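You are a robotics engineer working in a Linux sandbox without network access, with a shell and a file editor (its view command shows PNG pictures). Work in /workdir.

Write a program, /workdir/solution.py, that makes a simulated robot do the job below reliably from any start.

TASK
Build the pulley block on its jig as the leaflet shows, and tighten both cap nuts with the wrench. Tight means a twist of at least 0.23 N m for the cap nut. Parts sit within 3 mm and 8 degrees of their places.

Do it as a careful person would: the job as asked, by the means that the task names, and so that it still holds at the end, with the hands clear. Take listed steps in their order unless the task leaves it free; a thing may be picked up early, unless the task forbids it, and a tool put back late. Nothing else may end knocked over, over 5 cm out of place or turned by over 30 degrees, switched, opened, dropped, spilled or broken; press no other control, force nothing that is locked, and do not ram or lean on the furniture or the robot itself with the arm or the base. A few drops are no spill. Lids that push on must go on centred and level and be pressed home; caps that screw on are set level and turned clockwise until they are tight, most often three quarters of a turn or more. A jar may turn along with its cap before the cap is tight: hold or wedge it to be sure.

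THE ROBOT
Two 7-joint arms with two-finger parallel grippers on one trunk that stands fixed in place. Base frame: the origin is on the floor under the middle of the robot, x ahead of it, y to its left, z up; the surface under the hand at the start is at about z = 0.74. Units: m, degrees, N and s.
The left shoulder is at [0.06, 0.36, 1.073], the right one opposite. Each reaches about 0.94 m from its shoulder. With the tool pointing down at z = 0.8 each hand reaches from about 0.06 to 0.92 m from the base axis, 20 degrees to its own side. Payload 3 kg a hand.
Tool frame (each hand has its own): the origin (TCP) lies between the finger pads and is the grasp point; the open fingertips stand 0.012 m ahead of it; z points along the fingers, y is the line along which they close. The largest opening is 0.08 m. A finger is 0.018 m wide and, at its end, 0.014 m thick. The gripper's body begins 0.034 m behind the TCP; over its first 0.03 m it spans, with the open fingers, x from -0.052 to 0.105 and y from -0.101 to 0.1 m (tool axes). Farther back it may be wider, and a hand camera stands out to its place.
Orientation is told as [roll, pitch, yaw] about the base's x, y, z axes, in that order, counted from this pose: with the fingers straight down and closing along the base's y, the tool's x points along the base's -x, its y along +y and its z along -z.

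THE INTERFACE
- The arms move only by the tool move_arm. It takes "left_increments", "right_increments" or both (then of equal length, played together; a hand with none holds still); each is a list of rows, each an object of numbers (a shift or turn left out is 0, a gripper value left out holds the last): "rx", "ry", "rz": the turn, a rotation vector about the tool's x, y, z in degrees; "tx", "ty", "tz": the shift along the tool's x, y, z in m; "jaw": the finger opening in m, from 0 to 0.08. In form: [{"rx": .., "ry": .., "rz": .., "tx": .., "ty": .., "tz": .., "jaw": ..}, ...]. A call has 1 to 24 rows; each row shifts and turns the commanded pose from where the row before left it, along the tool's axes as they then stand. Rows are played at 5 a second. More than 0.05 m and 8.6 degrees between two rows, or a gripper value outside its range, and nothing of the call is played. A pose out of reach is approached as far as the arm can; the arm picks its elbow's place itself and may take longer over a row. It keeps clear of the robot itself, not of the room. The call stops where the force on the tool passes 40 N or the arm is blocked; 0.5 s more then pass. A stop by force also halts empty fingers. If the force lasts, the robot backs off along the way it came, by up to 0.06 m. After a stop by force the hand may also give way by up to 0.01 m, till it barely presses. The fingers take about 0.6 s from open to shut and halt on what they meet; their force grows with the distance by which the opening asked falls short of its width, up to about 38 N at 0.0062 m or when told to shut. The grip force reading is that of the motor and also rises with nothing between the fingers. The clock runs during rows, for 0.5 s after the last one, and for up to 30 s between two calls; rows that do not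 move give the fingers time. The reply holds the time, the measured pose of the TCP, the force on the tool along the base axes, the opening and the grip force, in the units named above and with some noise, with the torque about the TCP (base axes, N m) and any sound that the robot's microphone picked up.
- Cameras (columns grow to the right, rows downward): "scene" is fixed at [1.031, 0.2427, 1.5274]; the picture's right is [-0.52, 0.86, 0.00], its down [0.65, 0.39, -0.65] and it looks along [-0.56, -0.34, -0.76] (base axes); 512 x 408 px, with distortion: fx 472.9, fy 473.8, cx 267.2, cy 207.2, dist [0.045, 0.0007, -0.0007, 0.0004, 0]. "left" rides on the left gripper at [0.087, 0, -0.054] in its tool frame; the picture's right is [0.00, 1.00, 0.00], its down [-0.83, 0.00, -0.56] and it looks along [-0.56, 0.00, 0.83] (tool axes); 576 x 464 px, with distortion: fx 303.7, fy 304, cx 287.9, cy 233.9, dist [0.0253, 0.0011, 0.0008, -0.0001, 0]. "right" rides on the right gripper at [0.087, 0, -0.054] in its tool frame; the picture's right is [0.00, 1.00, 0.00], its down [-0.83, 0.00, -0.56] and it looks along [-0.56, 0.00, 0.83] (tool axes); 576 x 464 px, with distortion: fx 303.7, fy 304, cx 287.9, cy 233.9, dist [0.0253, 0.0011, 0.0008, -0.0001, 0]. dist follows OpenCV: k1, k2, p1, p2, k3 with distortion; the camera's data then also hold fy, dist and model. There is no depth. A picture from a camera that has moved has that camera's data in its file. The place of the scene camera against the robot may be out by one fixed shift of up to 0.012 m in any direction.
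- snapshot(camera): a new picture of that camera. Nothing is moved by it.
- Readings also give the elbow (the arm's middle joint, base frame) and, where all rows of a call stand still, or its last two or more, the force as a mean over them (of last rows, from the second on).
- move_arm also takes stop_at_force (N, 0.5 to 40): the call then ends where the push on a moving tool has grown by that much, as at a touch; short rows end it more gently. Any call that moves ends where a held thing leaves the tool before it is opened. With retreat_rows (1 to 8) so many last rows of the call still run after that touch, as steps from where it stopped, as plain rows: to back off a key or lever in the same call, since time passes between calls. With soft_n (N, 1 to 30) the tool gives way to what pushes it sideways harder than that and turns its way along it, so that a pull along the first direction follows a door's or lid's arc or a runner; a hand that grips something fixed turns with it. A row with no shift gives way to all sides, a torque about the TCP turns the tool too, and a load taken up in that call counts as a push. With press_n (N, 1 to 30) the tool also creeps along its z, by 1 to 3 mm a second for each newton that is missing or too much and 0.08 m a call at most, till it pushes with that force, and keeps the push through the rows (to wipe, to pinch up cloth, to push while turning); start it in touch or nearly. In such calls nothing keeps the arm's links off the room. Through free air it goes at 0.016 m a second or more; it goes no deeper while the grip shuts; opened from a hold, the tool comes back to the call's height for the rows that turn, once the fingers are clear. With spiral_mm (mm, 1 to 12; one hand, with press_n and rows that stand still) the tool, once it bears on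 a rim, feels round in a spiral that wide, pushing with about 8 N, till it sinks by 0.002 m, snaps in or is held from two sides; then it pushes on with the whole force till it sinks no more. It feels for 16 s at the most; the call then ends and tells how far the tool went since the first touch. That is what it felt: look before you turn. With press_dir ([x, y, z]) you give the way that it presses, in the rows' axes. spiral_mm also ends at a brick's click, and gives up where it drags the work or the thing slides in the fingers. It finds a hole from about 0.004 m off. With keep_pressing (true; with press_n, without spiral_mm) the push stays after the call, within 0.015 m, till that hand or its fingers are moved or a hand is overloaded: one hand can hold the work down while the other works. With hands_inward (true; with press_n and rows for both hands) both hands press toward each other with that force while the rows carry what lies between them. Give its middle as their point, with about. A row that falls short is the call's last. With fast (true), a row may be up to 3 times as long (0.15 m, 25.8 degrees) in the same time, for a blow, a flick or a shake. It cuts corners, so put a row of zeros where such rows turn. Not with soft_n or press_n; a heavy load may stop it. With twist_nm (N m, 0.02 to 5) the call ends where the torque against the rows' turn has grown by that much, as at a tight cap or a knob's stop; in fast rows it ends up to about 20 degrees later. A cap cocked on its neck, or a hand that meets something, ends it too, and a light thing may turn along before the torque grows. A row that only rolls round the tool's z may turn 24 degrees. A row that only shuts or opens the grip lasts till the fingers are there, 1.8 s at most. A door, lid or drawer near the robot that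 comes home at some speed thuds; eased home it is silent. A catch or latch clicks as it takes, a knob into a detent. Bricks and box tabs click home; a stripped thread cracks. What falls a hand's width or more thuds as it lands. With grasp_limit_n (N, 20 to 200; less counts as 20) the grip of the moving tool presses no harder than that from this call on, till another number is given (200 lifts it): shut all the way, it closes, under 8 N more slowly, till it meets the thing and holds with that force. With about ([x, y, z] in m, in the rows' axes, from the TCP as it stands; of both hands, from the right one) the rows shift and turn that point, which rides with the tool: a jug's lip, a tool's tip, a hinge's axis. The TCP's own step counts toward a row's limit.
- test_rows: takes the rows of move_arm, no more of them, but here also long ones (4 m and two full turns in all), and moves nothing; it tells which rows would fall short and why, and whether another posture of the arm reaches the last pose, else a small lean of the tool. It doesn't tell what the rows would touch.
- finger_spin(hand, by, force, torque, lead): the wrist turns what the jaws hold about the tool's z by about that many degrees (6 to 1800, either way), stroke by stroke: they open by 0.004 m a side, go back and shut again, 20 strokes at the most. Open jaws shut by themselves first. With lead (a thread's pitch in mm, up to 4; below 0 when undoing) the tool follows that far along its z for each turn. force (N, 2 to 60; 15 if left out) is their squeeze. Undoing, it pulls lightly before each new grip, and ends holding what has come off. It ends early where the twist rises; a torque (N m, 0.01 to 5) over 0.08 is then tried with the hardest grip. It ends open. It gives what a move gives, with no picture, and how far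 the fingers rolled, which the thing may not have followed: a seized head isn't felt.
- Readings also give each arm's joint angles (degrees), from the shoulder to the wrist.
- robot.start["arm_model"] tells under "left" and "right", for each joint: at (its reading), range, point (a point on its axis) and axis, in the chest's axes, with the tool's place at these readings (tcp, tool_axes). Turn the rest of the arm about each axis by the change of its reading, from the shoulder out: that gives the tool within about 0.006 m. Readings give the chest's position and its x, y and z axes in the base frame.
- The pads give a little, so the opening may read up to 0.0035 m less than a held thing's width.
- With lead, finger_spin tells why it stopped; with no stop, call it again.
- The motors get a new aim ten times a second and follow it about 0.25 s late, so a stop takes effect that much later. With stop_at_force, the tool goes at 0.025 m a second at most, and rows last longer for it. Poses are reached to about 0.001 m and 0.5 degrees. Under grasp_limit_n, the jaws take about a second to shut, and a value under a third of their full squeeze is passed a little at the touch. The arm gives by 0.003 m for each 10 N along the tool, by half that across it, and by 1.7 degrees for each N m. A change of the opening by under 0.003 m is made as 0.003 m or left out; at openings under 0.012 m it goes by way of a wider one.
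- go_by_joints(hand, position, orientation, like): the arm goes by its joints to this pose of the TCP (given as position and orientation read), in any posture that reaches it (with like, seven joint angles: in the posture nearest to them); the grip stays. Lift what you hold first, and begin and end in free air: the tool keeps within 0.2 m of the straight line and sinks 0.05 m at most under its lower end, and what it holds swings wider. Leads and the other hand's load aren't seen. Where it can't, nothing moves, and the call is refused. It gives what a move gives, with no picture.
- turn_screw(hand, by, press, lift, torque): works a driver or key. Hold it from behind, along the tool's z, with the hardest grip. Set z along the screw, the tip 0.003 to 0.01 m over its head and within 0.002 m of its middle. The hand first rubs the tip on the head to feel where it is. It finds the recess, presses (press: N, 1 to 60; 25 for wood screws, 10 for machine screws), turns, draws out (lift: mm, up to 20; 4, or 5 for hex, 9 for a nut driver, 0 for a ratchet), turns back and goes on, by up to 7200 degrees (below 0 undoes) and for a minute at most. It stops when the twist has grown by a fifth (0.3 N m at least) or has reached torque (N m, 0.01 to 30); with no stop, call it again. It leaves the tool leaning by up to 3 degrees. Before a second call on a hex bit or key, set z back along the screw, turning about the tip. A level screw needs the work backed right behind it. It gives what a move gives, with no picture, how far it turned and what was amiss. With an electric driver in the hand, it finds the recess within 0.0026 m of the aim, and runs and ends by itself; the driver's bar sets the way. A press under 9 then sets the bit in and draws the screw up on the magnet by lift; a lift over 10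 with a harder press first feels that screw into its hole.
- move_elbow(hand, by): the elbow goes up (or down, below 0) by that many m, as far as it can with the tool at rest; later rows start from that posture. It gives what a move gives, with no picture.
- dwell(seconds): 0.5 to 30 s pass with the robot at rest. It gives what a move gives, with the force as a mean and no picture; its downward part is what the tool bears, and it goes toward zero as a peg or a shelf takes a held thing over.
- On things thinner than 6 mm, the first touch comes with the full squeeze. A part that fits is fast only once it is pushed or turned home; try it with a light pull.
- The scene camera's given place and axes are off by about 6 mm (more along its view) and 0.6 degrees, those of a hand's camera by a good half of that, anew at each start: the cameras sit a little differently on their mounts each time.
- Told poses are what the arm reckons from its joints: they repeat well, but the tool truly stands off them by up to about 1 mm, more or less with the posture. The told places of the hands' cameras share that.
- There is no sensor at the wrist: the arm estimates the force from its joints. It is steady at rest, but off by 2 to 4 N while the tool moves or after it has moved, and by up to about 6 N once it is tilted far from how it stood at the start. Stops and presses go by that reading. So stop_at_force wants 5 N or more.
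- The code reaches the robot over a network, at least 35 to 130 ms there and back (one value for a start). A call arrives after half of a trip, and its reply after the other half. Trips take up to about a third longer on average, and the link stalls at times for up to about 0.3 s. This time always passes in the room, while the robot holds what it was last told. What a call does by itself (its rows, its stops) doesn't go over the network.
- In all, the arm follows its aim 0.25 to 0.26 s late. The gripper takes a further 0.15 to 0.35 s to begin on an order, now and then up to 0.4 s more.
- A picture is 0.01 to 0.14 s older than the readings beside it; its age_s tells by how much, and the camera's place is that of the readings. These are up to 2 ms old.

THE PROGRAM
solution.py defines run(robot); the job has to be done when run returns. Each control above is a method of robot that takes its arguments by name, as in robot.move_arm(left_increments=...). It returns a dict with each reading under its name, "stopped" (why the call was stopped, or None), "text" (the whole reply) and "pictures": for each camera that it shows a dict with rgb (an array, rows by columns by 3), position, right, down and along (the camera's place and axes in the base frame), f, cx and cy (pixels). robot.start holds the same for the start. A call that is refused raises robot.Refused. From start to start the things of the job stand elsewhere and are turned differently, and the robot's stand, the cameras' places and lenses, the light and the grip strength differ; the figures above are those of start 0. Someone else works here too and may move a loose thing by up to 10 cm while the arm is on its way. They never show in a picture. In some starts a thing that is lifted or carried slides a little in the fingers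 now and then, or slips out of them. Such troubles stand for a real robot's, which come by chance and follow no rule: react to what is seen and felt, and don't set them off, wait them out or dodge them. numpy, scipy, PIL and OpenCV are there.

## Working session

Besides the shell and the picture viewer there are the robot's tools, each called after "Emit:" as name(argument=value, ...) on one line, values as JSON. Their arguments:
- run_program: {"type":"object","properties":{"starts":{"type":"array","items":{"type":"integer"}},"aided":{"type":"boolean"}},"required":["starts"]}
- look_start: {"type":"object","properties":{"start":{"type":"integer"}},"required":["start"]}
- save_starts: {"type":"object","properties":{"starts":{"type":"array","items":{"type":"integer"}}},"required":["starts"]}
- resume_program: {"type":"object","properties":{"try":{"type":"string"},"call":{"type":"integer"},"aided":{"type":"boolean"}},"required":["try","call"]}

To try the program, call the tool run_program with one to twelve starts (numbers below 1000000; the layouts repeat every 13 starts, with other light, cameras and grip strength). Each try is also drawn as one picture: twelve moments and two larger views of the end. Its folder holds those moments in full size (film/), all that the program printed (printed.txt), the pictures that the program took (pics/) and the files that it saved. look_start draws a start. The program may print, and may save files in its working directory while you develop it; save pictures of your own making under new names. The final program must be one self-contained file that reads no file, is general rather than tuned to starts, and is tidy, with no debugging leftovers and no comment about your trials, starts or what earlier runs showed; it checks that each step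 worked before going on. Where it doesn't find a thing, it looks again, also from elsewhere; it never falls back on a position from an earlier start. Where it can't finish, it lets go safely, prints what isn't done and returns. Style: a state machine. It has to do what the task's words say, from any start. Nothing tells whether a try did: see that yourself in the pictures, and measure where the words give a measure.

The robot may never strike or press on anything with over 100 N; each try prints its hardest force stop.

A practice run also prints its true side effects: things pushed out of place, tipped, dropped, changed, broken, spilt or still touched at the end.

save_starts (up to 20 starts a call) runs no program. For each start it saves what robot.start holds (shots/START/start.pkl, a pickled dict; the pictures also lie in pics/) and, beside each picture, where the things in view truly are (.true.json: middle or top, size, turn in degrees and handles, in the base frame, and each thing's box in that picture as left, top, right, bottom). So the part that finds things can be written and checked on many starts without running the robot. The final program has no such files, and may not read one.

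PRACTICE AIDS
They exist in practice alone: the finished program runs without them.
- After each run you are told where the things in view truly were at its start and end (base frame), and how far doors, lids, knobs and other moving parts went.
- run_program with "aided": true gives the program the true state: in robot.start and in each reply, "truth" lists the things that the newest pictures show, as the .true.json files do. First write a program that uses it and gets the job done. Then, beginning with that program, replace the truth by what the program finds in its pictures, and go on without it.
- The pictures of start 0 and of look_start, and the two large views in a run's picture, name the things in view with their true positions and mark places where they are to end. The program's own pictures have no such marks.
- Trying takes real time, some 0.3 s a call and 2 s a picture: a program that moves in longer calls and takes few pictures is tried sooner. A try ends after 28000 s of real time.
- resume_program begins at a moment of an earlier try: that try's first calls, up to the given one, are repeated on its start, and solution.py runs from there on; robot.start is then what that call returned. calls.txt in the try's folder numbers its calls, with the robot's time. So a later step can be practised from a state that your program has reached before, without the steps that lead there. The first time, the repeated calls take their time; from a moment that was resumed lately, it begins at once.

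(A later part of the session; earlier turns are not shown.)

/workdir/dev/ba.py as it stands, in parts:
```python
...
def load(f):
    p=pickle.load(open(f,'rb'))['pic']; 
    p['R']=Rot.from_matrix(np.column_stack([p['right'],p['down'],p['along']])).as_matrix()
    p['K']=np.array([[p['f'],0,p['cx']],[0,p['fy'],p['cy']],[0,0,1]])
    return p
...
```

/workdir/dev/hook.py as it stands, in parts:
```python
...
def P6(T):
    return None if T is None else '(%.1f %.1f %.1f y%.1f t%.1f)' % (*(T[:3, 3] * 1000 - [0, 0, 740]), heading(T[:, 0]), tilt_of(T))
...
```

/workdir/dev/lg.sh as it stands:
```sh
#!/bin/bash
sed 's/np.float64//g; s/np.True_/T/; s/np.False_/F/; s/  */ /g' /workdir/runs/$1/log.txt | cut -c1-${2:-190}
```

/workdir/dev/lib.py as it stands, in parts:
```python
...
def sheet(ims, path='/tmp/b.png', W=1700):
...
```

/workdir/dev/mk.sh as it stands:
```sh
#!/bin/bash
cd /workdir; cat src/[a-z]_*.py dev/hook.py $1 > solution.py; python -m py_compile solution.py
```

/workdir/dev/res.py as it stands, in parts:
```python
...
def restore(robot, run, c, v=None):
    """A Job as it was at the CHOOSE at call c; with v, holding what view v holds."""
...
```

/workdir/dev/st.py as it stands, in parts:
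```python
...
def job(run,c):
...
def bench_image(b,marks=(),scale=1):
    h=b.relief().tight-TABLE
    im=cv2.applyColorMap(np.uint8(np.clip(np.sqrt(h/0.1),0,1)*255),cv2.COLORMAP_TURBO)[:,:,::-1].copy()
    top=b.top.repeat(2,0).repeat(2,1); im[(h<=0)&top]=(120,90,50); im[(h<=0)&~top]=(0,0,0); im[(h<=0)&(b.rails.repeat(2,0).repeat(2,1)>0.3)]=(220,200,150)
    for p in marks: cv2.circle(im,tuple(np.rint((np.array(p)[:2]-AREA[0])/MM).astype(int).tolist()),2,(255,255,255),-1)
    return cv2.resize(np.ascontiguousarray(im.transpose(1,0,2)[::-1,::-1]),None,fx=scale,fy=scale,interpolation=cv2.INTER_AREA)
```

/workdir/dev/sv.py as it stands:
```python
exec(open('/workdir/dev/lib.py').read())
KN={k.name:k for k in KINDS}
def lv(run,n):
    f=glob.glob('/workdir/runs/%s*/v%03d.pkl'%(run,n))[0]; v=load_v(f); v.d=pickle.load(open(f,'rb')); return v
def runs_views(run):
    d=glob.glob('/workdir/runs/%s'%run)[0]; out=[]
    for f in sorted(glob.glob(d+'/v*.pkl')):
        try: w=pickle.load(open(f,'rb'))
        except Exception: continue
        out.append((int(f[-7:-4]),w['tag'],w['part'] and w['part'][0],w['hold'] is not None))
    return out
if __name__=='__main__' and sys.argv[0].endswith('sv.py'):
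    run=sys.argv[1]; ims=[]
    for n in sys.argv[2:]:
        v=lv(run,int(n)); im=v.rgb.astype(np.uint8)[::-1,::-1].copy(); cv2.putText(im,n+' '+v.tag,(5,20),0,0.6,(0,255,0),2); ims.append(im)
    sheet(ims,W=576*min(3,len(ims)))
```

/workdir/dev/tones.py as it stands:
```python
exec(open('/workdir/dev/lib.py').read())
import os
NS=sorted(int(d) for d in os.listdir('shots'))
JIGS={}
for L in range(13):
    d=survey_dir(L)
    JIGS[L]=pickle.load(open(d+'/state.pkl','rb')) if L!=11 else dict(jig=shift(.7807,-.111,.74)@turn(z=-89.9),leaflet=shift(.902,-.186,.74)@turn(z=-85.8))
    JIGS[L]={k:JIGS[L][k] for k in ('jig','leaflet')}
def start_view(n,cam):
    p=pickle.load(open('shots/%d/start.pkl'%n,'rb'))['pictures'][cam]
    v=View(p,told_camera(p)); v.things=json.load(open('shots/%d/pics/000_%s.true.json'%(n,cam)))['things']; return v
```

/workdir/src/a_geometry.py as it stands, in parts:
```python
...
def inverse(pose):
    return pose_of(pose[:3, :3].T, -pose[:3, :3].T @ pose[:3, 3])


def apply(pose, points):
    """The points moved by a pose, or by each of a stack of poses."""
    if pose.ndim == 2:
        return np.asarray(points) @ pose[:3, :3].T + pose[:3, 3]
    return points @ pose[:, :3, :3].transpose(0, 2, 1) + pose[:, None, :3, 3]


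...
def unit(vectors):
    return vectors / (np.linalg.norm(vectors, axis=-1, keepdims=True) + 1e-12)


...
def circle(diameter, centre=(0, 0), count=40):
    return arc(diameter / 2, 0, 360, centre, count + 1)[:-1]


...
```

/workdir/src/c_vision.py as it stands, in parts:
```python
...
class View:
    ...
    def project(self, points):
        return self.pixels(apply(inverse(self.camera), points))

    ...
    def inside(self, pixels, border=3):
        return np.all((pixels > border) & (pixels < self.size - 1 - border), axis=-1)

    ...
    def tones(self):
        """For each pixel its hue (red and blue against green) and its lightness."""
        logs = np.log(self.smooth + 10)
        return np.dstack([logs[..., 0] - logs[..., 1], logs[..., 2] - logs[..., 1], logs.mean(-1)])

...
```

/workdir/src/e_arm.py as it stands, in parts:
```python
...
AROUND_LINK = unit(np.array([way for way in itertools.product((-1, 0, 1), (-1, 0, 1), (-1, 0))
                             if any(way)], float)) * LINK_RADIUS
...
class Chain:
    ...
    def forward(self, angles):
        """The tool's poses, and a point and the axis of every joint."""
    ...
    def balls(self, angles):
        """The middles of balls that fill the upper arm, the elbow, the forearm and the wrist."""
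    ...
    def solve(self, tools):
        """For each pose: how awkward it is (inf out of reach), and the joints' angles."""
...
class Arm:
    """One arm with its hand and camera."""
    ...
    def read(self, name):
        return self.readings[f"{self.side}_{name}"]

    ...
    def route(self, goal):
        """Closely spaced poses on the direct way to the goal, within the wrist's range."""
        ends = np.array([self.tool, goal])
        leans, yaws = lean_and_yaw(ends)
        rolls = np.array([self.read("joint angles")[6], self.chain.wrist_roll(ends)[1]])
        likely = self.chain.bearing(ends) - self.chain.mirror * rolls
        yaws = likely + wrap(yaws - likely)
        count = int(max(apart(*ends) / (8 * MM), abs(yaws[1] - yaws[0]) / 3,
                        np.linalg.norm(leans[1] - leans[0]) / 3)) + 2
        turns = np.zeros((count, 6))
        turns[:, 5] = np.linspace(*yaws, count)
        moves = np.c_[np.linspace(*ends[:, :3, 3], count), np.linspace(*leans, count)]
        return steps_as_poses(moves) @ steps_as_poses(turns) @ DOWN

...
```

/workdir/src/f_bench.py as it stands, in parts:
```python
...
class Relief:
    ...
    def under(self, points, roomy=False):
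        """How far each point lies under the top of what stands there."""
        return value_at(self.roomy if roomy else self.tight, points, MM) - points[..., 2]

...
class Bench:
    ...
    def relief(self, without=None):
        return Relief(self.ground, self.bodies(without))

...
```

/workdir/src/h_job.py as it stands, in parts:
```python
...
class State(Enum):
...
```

```bash
cd /workdir && cat > dev/x1.py <<'E'
def run(robot):
    j = restore(robot, '029_start16', 402)
    j.run(State.CHOOSE)
E
bash dev/mk.sh "dev/res.py dev/x1.py"; sed -n '400,404p' runs/029_start16/calls.txt | cut -c1-150
```

```text
400 928.5 s snapshot
401 932.7 s move_arm
402 932.7 s snapshot
403 948.0 s move_arm
404 950.6 s move_arm
```

Emit:
resume_program(try="029_start16", call=402, aided=true)

```text
start 16: the program ran to its end; ended at 2287 s after 369 calls; force stops 0; side effects: none; picture: runs/030_start16/film.png
truly, at the start (base frame, m): long axle sleeve middle [0.722, 0.214, 0.758], turned 71.0 degrees; nylon sheave middle [0.592, 0.15, 0.748], turned -110.0 degrees; short collar middle [0.586, -0.047, 0.746], turned -149.0 degrees; nylon sheave middle [0.831, 0.2, 0.748], turned 38.0 degrees; short collar middle [0.566, 0.224, 0.746], turned -124.0 degrees; divider disc middle [0.416, 0.146, 0.748], turned 180.0 degrees; cheek plate middle [0.263, 0.148, 0.749], turned -179.0 degrees; lifting hook middle [0.429, 0.053, 0.747], turned 0.0 degrees; cap nut middle [0.753, 0.027, 0.748], turned 13.0 degrees; cap nut middle [0.848, -0.003, 0.748], turned 90.0 degrees; leaflet middle [0.429, -0.204, 0.873], turned -174.0 degrees; wrench middle [0.335, -0.04, 0.755], turned -180.0 degrees
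truly, at the end (base frame, m): nylon sheave middle [0.626, 0.02, 0.772], turned 32.0 degrees; short collar middle [0.554, 0.02, 0.77], turned 64.0 degrees; nylon sheave middle [0.627, 0.02, 0.792], turned 24.0 degrees; divider disc middle [0.626, 0.019, 0.782], turned -75.0 degrees; cheek plate middle [0.59, 0.02, 0.803], turned 0.0 degrees; lifting hook middle [0.516, 0.025, 0.782], turned 177.0 degrees; cap nut middle [0.626, 0.02, 0.815], turned 57.0 degrees; cap nut middle [0.554, 0.02, 0.815], turned 82.0 degrees
a cap nut over the hook: the hand met something on its way down to the cap nut
The pulley block is built and both nuts are tight.
```

```bash
cd /workdir; bash dev/lg.sh 030_start16 | sed -n '1,/INSPECT wrench/p' | grep -v finger_spin | cut -c1-190
```

```text
INSPECT cheek plate call 0 t0 v0
 fallen v2 ('(551.5 74.1 11.5 y-179.8 t24.9)', 'true[1, 0, 1] y0.0 t155')
 plan None 
DRAG cheek plate call 7 t950 v3
 ! 12 move_arm ['stop_at_force'] stopped in row 12 (left hand): touch
 feel short 9.74 (556.8 75.5 31.2 y89.9 t164.8) [ 0.5 -1.1 2.2]
SEARCH call 14 t984 v3
 fallen v6 ('(552.8 80.3 4.8 y-179.8 t9.9)', 'true[-1, 0, 0] y0.0 t170')
INSPECT cheek plate call 23 t1004 v7
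 fallen v9 ('(552.6 80.4 5.0 y0.2 t10.5)', 'true[-1, 0, 0] y0.0 t170')
 plan None 
DRAG cheek plate call 30 t1033 v10
 ! 32 move_arm ['stop_at_force'] stopped in row 10 (left hand): touch
 feel short 5.6 (556.8 73.8 23.9 y90.0 t164.9) [-0.7 -1.9 3.4]
SEARCH call 34 t1060 v10
 fallen v13 ('(582.8 111.6 -0.5 y-19.2 t0.5)', 'true[-1, 0, 1] y-19.0 t180')
INSPECT cheek plate call 43 t1079 v14
 fallen v16 ('(582.7 111.7 -0.4 y160.8 t0.2)', 'true[-1, 0, 0] y-19.0 t180')
 plan None 
DRAG cheek plate call 50 t1109 v17
 ! 52 move_arm ['stop_at_force'] stopped in row 8 (left hand): touch
 feel short 4.93 (577.9 113.4 16.5 y74.8 t179.8) [ 0.4 -2.4 0.2]
SURVEY call 54 t1132 v17
 loose [('late', 609, 135), ('ench', 335, -40), (' nut', 754, 27), (' nut', 849, -3)]
 cpu 34.99 MB 498
INSPECT cheek plate call 70 t1162 v25
 seen v27 [('(609.0 135.3 0.1 y155.3 t0.2)', '')]
 plan ('left', '(609.0 135.3 12.6 y155.3 t180.0)', (0.7), T) 
PICK cheek plate call 76 t1206 v28
 refine v28 [-0.13 0.12 0.06] [0.18 0.13 0. ] sh 0.91 
 ! 84 move_arm ['stop_at_force'] stopped in row 6 (left hand): touch
 feel short 0.35 (609.2 135.4 12.5 y155.5 t179.7) [-1.5 -1.4 1.9]
 hand v29 [ 0.14 -0.01 -0.1 ] mid [-0.05 0.1 0.43] sh 0.88 w 57.4 true[-1, 0, 0] y-25.0 t180
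MOUNT cheek plate call 87 t1224 v30
 hand v30 [ 0.08 -0.05 -0.01] mid [-0.04 0.02 0.06] sh 0.79 w 57.4 true[0, 0, 0] y0.0 t180
 feel short 0.66 (590.8 19.3 76.0 y-179.7 t179.6) [ 0.1 -1.5 0.5]
 hand v31 [-0.04 -0.04 -0.02] mid [ 0.02 -0.01 0.02] sh 0.79 w 57.4 true[-1, 0, 1] y0.0 t180
CHECK cheek plate call 94 t1239 v32
 stud v33 [-0.15 0.24 0.69 -0.29 -1.22 -0.26] sh 0.84 true[-1, 0, 0] y0.0 t179
INSPECT cap nut call 98 t1247 v34
 seen v36 [('(743.0 24.6 8.5 y102.6 t90.0)', 'true[0, 0, -1] y13.0 t90')]
 plan ('left', '(752.7 26.8 13.5 y12.6 t180.0)', (1.6), T) 
PICK cap nut call 105 t1266 v37
 refine v37 [ 0.18 -0.06 -0.04] [-0.04 0.06 0.02] sh 0.64 true[-1, 0, -1] y13.0 t90
 feel short 0.36 (752.6 27.3 13.4 y12.4 t179.6) [-0.2 -2.2 0.8]
 hand v38 [-0.07 0.07 0.56] mid [ 0.01 0.09 -0. ] sh 0.7 w 18.3 true[0, 0, 0] y-130.0 t90
STAGE cap nut call 111 t1284 v39
 hand v39 [-0.03 -0.07 -0.16] mid [-0. 0.04 -0.04] sh 0.65 w 18.3 true[0, 0, 0] y-77.0 t90
 feel short 1.58 (599.6 119.6 13.4 y60.5 t179.5) [1. 1.6 4.2]
INSPECT cap nut call 120 t1308 v40
 seen v42 [('(594.6 110.8 8.6 y150.5 t90.0)', 'true[0, 0, 0] y60.0 t90')]
 plan ('left', '(601.2 122.6 16.3 y-119.5 t135.0)', (5.5), T) 
PICK cap nut call 127 t1324 v43
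 refine v43 [-0.12 -0.27 -0.03] [-0.02 -0.63 0.03] sh 0.58 true[0, 0, 0] y60.0 t90
 feel short 0.45 (601.2 122.4 16.3 y-119.9 t135.0) [ 0.9 -1.8 1. ]
 hand v44 [-0.05 -0.04 -0.05] mid [-0.01 0.06 -0.03] sh 0.62 w 18.6 true[0, 0, 0] y34.0 t90
MOUNT cap nut call 136 t1349 v45
 hand v45 [-0.73 -0.23 -0.25] mid [-0. -0.79 0.12] sh 0.63 w 18.6 true[1, 0, 0] y81.0 t0
 ! 142 move_arm ['stop_at_force'] stopped in row 6 (left hand): touch
 feel short 0.52 (628.2 27.5 87.4 y74.7 t135.4) [ 0.3 -0.7 3.3]
 hand v46 [-0.29 -0.22 0.39] mid [ 0.02 -0.12 0.24] sh 0.58 w 18.6 true[1, 0, -1] y82.0 t0
CHECK cap nut call 145 t1366 v47
 stud v48 [-0.22 -0.01 0.58 -0.08 -0.18 6.68] sh 0.7 true[0, 0, -1] y82.0 t0
SPIN cap nut call 149 t1375 v49
 feel short 0.62 (626.5 19.1 89.2 y105.1 t179.9) [ 0.2 -0.1 1.1]
 stud v50 [ 0.29 -0.03 0.32 -0.07 -0.03 0.83] sh 0.67 true[0, 0, -1] y91.0 t0
INSPECT cap nut call 166 t1587 v51
 seen v53 [('(848.6 -13.8 8.5 y179.4 t89.9)', 'true[-1, 0, -1] y90.0 t90')]
 cpu 25.78 MB 679
 plan ('left', '(840.2 -3.0 16.4 y-0.6 t150.0)', (6.9), False) 
PICK cap nut call 173 t1605 v54
 refine v54 [-0.23 0.1 0.05] [-0.04 0.07 -0.03] sh 0.61 true[0, 0, -1] y90.0 t90
 ! 180 move_arm ['stop_at_force'] the left forearm leant on something, up to 22 N
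 feel short 6.11 (842.0 -2.0 22.0 y-0.6 t149.6) [-1.7 -3.4 1.6]
 EXC Hindered('the hand met something on its way down to the cap nut') 
RECOVER cap nut call 180 t1640 v55
 ! 181 move_arm [] the left forearm leant on something, up to 21 N
 ! 182 move_arm [] the left forearm leant on something, up to 21 N
SURVEY call 182 t1644 v55
 loose [('ench', 335, -40), (' nut', 864, -24)]
 cpu 30.68 MB 679
INSPECT cap nut call 199 t1675 v63
 seen v65 [('(848.6 -13.7 8.5 y179.8 t90.0)', 'true[-1, 0, -1] y90.0 t90')]
 plan ('left', '(840.2 -3.0 16.4 y179.8 t150.0)', (6.9), False) 
PICK cap nut call 205 t1718 v66
 refine v66 [-0.19 0.06 0.15] [ 0.05 -0.21 -0.04] sh 0.77 true[-1, 0, -1] y90.0 t90
 feel short 0.81 (839.2 -2.9 16.7 y180.0 t149.8) [-1.7 -1.1 3.6]
 hand v67 [ 0.12 -0.08 0.17] mid [-0.02 0.43 -0.33] sh 0.66 w 20.3 true[0, 0, 0] y87.0 t90
STAGE cap nut call 216 t1756 v68
 hand v68 [ 1.74 2.97 -1.64] mid [ 1.1 -0.05 2.85] sh 0.74 w 20.0 true[0, -1, 0] y-31.0 t93
 ! 223 move_arm ['stop_at_force'] stopped in row 9 (left hand): touch
 feel short 1.89 (594.7 188.8 19.5 y118.7 t146.9) [-0.8 0.7 3.6]
INSPECT cap nut call 225 t1779 v69
 seen v71 [('(591.1 174.0 8.5 y117.7 t89.9)', 'true[-1, 0, -1] y28.0 t90')]
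 plan ('left', '(603.1 180.3 16.3 y-152.3 t135.0)', (5.5), T) 
PICK cap nut call 231 t1794 v72
 refine v72 [-0.37 0.02 -0. ] [-0.02 -0.12 0.01] sh 0.48 true[0, 0, -1] y28.0 t90
 feel short -0.15 (603.0 179.8 15.7 y-152.4 t134.6) [1.5 0.1 1.2]
 hand v73 [ 0.06 -0.03 0.15] mid [0.01 0.13 0.09] sh 0.6 w 18.6 true[0, 0, 0] y116.0 t90
MOUNT cap nut call 242 t1824 v74
 hand v74 [0.07 0.01 0.02] mid [-0. 0. 0.03] sh 0.76 w 18.6 true[0, 1, 0] y89.0 t0
 ! 250 move_arm ['stop_at_force'] stopped in row 7 (left hand): touch
 feel short 0.45 (554.2 27.2 87.3 y90.1 t135.4) [-1.6 -2.7 4.1]
 hand v75 [0.35 0.13 0.65] mid [0.01 0.08 0.24] sh 0.71 w 18.6 true[0, 0, 0] y88.0 t0
CHECK cap nut call 253 t1842 v76
 stud v77 [-0.12 -0.05 0.15 -0.22 0.02 -1.59] sh 0.67 true[0, 0, 0] y88.0 t0
SPIN cap nut call 257 t1852 v78
 feel short 1.25 (554.4 19.8 89.4 y105.1 t179.8) [-1.1 -2. 2.4]
 stud v79 [ 0.17 -0.18 0.38 0.12 -0.04 15.16] sh 0.7 true[0, 0, -1] y105.0 t0
INSPECT wrench call 273 t2063 v80
```

```bash
cd /workdir && grep -E "^(17[0-9]|18[0-3]|20[5-9]|21[0-4]) " runs/030_start16/joints.txt | sed 's/np.float64//g' | cut -c1-150; ls runs/030_start16 | grep -v pkl; ls runs/030_start16/film; grep -h "leant\|rammed\|struck" runs/0*/log.txt | sed 's/^ *! [0-9]* //' | sort | uniq -c; grep -l leant runs/*/log.txt; cat > /tmp/t9.py <<'E'
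exec(open('/workdir/dev/st.py').read())
import re
j=job('030_start16',166); arm=j.arms[0]
for l in open('runs/030_start16/joints.txt'):
    if l.split()[0] in ('180','213'):
        L=[eval(x) for x in re.findall(r'\[.*?\]',l)]; q=np.array([L[2]])
        T,P,A=arm.chain.forward(q); print(P6(T[0])); print(((P[0]-[0,0,.74])*1e3).round())
        B=arm.chain.balls(q); print(np.c_[((B[0]-[0,0,.74])*1e3).round(), 1e3*j.bench.relief().under(B[:,:,None]+AROUND_LINK,roomy=True).max(2)[0]].round())
        print(arm.chain.solve(T))
        if l.split()[0]=='180': marks=list(B[0])
cv2.imwrite('/tmp/b.png',bench_image(j.bench,marks)[:,:,::-1])
E
python /tmp/t9.py
```

```text
170 move_arm [0.8278, 0.0269, 0.858] [0.3, -15.0, -54.5] [14.1, 66.9, 16.3, 49.1, -8.3, 52.4, -31.2] [0.3659, 0.259, 1.124] [0.2712, -0.5015, 1.1495] 
172 move_arm [0.8157, -0.0065, 0.8181] [0.5, 14.9, -174.8] [18.1, 74.3, 21.4, 41.9, -33.4, 55.0, -136.0] [0.3601, 0.23, 1.084] [0.2713, -0.5015, 1.149
174 move_arm [0.8396, -0.0026, 0.7843] [-0.1, 30.2, 179.8] [19.0, 75.6, 13.7, 48.3, -43.3, 34.3, -129.3] [0.3621, 0.235, 1.074] [0.2713, -0.5015, 1.14
176 move_arm [0.8404, -0.0033, 0.7842] [-0.1, 30.2, 179.3] [18.9, 75.9, 14.0, 47.8, -43.2, 34.3, -130.1] [0.3619, 0.2348, 1.073] [0.2712, -0.5015, 1.1
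177 move_arm [0.8404, -0.0033, 0.7834] [0.2, 29.8, 179.5] [18.7, 76.2, 14.4, 47.4, -42.8, 34.5, -130.6] [0.362, 0.236, 1.0709] [0.2713, -0.5015, 1.149
178 move_arm [0.8402, -0.0035, 0.7844] [0.2, 29.8, 179.5] [18.7, 76.0, 14.4, 47.6, -42.8, 34.5, -130.6] [0.362, 0.2361, 1.0721] [0.2713, -0.5015, 1.14
179 move_arm [0.8403, -0.0024, 0.784] [-0.1, 30.2, 179.3] [18.8, 75.7, 13.9, 48.1, -43.2, 34.1, -130.1] [0.362, 0.2359, 1.0732] [0.2712, -0.5015, 1.14
180 move_arm [0.842, -0.002, 0.762] [-0.2, 30.4, 179.4] [19.7, 80.7, 13.6, 42.2, -42.6, 34.4, -131.1] [0.359, 0.2322, 1.045] [0.2708, -0.5012, 1.1496]
181 move_arm [0.8421, -0.0025, 0.7625] [-0.3, 30.6, 179.5] [19.8, 80.7, 13.4, 42.2, -42.7, 34.5, -130.7] [0.359, 0.2322, 1.045] [0.2709, -0.5013, 1.14
182 move_arm [0.8406, -0.0021, 0.7957] [-0.6, 30.1, 179.2] [18.8, 73.9, 13.8, 49.6, -43.1, 34.8, -130.0] [0.3619, 0.2361, 1.0838] [0.2712, -0.5014, 1.
183 move_arm [0.4068, 0.0365, 0.9129] [-3.6, 9.5, -22.5] [25.6, 5.7, 15.7, 136.2, 6.8, 46.3, 14.0] [0.1498, 0.292, 1.3799] [0.2712, -0.5014, 1.1495] [
206 move_arm [0.8383, -0.0054, 0.8178] [6.9, -29.3, -13.5] [26.1, 69.3, 0.1, 53.9, -25.2, 31.9, 33.0] [0.3518, 0.217, 1.107] [0.2711, -0.5013, 1.1496]
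207 move_arm [0.8399, -0.0032, 0.7843] [0.4, -29.9, -0.8] [26.8, 74.6, -1.7, 49.4, -22.3, 30.9, 42.8] [0.3531, 0.2149, 1.0777] [0.2712, -0.5014, 1.149
209 move_arm [0.8404, -0.003, 0.7842] [-0.1, -30.2, 0.0] [26.9, 74.6, -2.0, 49.5, -22.3, 30.4, 43.5] [0.3531, 0.2149, 1.0777] [0.2711, -0.5015, 1.1495
210 move_arm [0.8404, -0.003, 0.7842] [-0.1, -30.2, 0.0] [26.9, 74.6, -2.0, 49.5, -22.3, 30.5, 43.5] [0.3531, 0.2149, 1.0777] [0.2711, -0.5014, 1.1495
211 move_arm [0.8406, -0.003, 0.7829] [0.0, -29.5, -0.1] [26.6, 75.1, -1.5, 48.4, -21.9, 31.7, 42.7] [0.353, 0.2151, 1.0739] [0.2712, -0.5014, 1.1495]
212 move_arm [0.8389, -0.0027, 0.7838] [-0.1, -30.2, 0.0] [26.9, 74.0, -2.1, 50.5, -22.4, 30.0, 43.8] [0.3519, 0.2149, 1.0808] [0.2712, -0.5014, 1.149
213 move_arm [0.8392, -0.0029, 0.7567] [-0.1, -30.2, 0.0] [27.0, 79.2, -2.3, 45.0, -21.9, 30.3, 43.6] [0.3521, 0.2151, 1.051] [0.2712, -0.5014, 1.1495
214 move_arm [0.8392, -0.003, 0.7569] [-0.1, -30.2, 0.0] [27.0, 79.2, -2.3, 45.0, -22.0, 30.3, 43.6] [0.3521, 0.2151, 1.051] [0.2712, -0.5014, 1.1495]
calls.txt
film
film.png
joints.txt
log.txt
pics
printed.txt
solution.py
00_0s.png
01_58s.png
02_152s.png
03_213s.png
04_347s.png
05_497s.png
06_771s.png
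07_1080s.png
08_1338s.png
09_1634s.png
10_2040s.png
11_2287s.png
      1 move_arm ['stop_at_force'] the left forearm leant on something, up to 22 N
      2 move_arm [] the left forearm leant on something, up to 21 N
      1 move_arm {'stop_at_force': 15} the right forearm leant on something, up to 5 N
      1 move_arm {'stop_at_force': 6.5} the right forearm leant on something, up to 21 N
      1 move_arm {'stop_at_force': 6.5} the right forearm leant on something, up to 4 N
      1 move_arm {'stop_at_force': 6.5} the right forearm leant on something, up to 5 N
      1 move_arm {} the right forearm leant on something, up to 10 N
      1 move_arm {} the right forearm leant on something, up to 11 N
      1 move_arm {} the right forearm leant on something, up to 21 N | hardest press of base, trunk or arm so far: 45 N | stopped in row 14 (right hand): the arm was blocked; the commanded pose is now the measured one
      1 move_arm {} the right forearm leant on something, up to 21 N | stopped in row 1 (right hand): the arm was blocked (forearm on something outside); the commanded pose is now the measured one
      1 move_arm {} the right forearm leant on something, up to 25 N | hardest press of base, trunk or arm so far: 45 N | stopped in row 2 (right hand): the arm was blocked; the commanded pose is now the measured one
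      1 move_arm {} the right forearm leant on something, up to 38 N | hardest press of base, trunk or arm so far: 51 N | stopped in row 22 (right hand): the arm was blocked (forearm on something outside); the commanded pose is now the measured one
      1 move_arm {} the right forearm leant on something, up to 42 N | hardest press of base, trunk or arm so far: 41 N | stopped in row 20 (right hand): the arm was blocked (forearm on something outside); the commanded pose is now the measured one
      1 move_arm {} the right forearm leant on something, up to 46 N | hardest press of base, trunk or arm so far: 45 N | stopped in row 21 (right hand): the arm was blocked (forearm on something outside); the commanded pose is now the measured one
      1 move_arm {} the right forearm leant on something, up to 51 N | hardest press of base, trunk or arm so far: 51 N | stopped in row 22 (right hand): the arm was blocked (forearm on something outside); the commanded pose is now the measured one
      1 move_arm {} the right forearm leant on something, up to 6 N | hardest press of base, trunk or arm so far: 45 N
      1 move_arm {} the right forearm leant on something, up to 9 N | hardest press of base, trunk or arm so far: 45 N
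runs/021_start2/log.txt
runs/021_start3/log.txt
runs/021_start7/log.txt
runs/030_start16/log.txt
(843.0 -2.3 21.7 y-0.6 t149.6)
[[ 60. 360. 333.]
 [ 60. 360. 333.]
 [354. 255. 384.]
 [360. 232. 305.]
 [689.  65. 171.]
 [689.  65. 171.]
 [792.  -2. 108.]]
[[ 325.  265.  379. -309.]
 [ 251.  291.  366. -296.]
 [ 340.  183.  318. -248.]
 [ 360.  232.  305. -235.]
 [ 380.  282.  292. -222.]
 [ 461.  199.  334. -264.]
 [ 520.  164.  292. -222.]
 [ 591.  153.  266. -196.]
 [ 676.  145.  240. -170.]
 [ 735.  111.  198. -128.]
 [ 689.   65.  171.  -57.]]
(array([0.5948]), array([[  25.7165,   79.4244,    0.    ,   43.866 ,  -24.8957,   31.1947, -136.3284]]))
(839.3 -4.1 17.0 y-180.0 t149.8)
[[ 60. 360. 333.]
 [ 60. 360. 333.]
 [337. 219. 392.]
 [352. 215. 311.]
 [680.  57. 164.]
 [680.  57. 164.]
 [789.  -4. 103.]]
[[ 309.  233.  386. -316.]
 [ 240.  268.  371. -301.]
 [ 328.  166.  309. -239.]
 [ 352.  215.  311. -241.]
 [ 377.  264.  313. -243.]
 [ 448.  166.  338. -268.]
 [ 508.  138.  293. -223.]
 [ 578.  135.  264. -194.]
 [ 662.  136.  233. -163.]
 [ 722.  108.  188. -118.]
 [ 680.   57.  164.  -35.]]
(array([0.5822]), array([[ 25.8833,  79.2599,   0.    ,  44.7537, -25.1315,  30.7296,  44.7333]]))
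```

View /tmp/b.png

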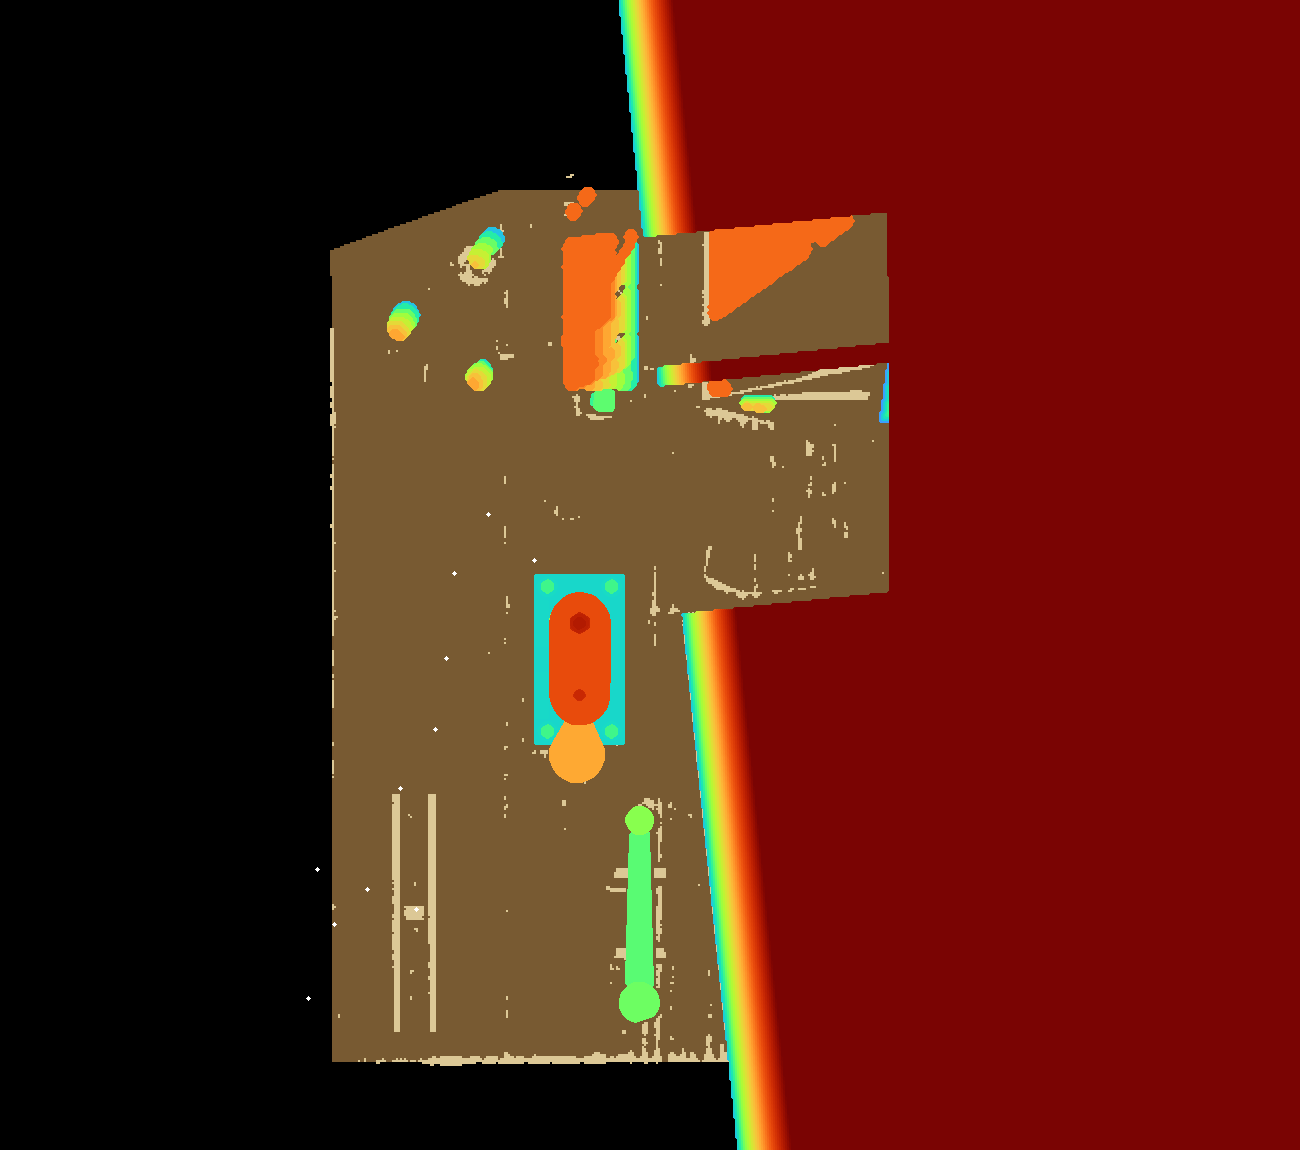

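```bash
cd /workdir && cat > /tmp/t10.py <<'E'
exec(open('/workdir/dev/tones.py').read())
ims=[];sc=[]
for n in NS:
    s=pickle.load(open('shots/%d/start.pkl'%n,'rb')); v=start_view(n,'scene'); im=v.rgb.astype(np.uint8).copy(); ok=[]
    for side in ('left','right'):
        a=Arm(None,side,s); B=a.chain.balls(np.array([a.read('joint angles')]))[0]
        px=v.project(B); d=apply(inverse(v.camera),B)[:,2]; ok.append(v.inside(px[-2:],10).all() and d[-1]>0.3)
        for k in (-3,-2,-1): cv2.circle(im,tuple(px[k].astype(int).tolist()),int(0.07/max(d[k],.05)*v.focal[0]),(0,255,0) if side=='left' else (255,0,255),2 if k==-2 else 1)
    cv2.putText(im,str(n),(3,14),0,0.5,(0,255,0))
    if any(ok): sc.append((n,ok,im))
print([(n,ok) for n,ok,_ in sc])
sheet([im for n,ok,im in sc if ok[0]][:3]+[im for n,ok,im in sc if ok[1]][:3]+[cv2.resize(cv2.imread('runs/030_start16/film/%s.png'%f)[:,:,::-1],(768,612)) for f in ('09_1634s','11_2287s')],W=1536)
E
python /tmp/t10.py
```

```text
[(1, [np.True_, np.False_]), (7, [np.True_, np.False_]), (8, [np.True_, np.False_]), (12, [np.True_, np.False_]), (1000, [np.True_, np.False_]), (1002, [np.True_, np.True_]), (1006, [np.True_, np.False_]), (1012, [np.False_, np.True_]), (1013, [np.True_, np.False_]), (1017, [np.True_, np.False_]), (1025, [np.False_, np.True_]), (1030, [np.True_, np.False_]), (1031, [np.False_, np.True_]), (1033, [np.True_, np.False_]), (1038, [np.False_, np.True_]), (1039, [np.True_, np.True_]), (1041, [np.True_, np.False_]), (1044, [np.True_, np.False_]), (1047, [np.True_, np.True_])]
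```

View /tmp/b.png

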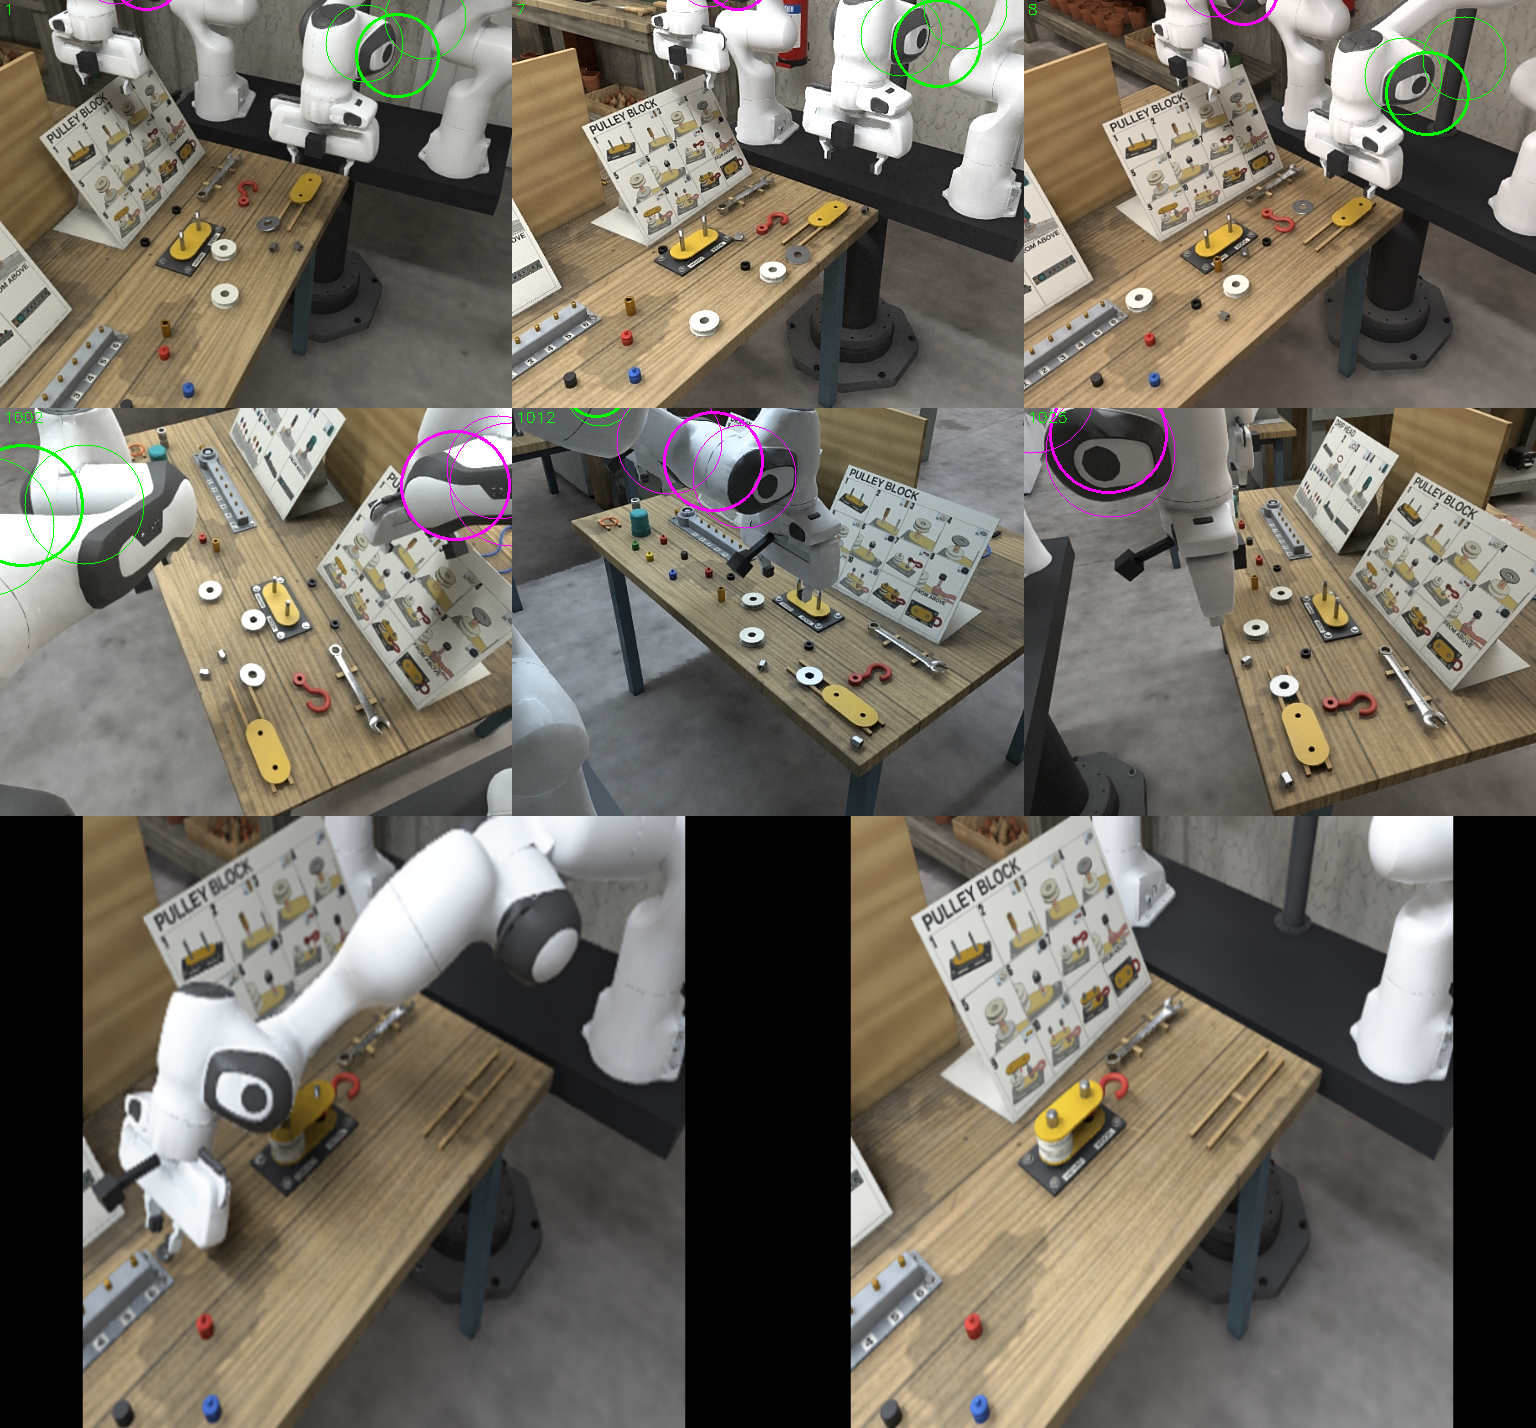

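```bash
cd /workdir && cat > /tmp/t10.py <<'E'
exec(open('/workdir/dev/tones.py').read())
ims=[]
for n in (1039,1047,1002,1038,1031,1013):
    s=pickle.load(open('shots/%d/start.pkl'%n,'rb')); v=start_view(n,'scene'); f=1.3; im=cv2.resize(v.rgb.astype(np.uint8),None,fx=f,fy=f)
    for side in ('left','right'):
        a=Arm(None,side,s); T,P,A=a.chain.forward(np.array([a.read('joint angles')])); P=P[0];A=A[0]
        b=unit(np.cross(P[6]-P[5],T[0,:3,2])); fa=A[4]*np.sign(A[4]@(P[5]-P[3]))
        def line(p,q,c): cv2.line(im,*[tuple((v.project(x)*f).astype(int).tolist()) for x in (p,q)],c,2)
        if apply(inverse(v.camera),P[5])[2]<0.2: continue
        line(P[5],P[5]+0.13*b,(0,255,0)); line(P[5],P[5]-0.13*b,(255,0,0)); line(P[5],P[5]-0.2*fa,(0,100,255))
    cv2.putText(im,str(n)+str(v.camera[:3,3].round(2)),(3,520),0,0.6,(0,255,0),2); ims.append(im)
sheet(ims,W=2000)
E
python /tmp/t10.py
```

```text
(no output)
```

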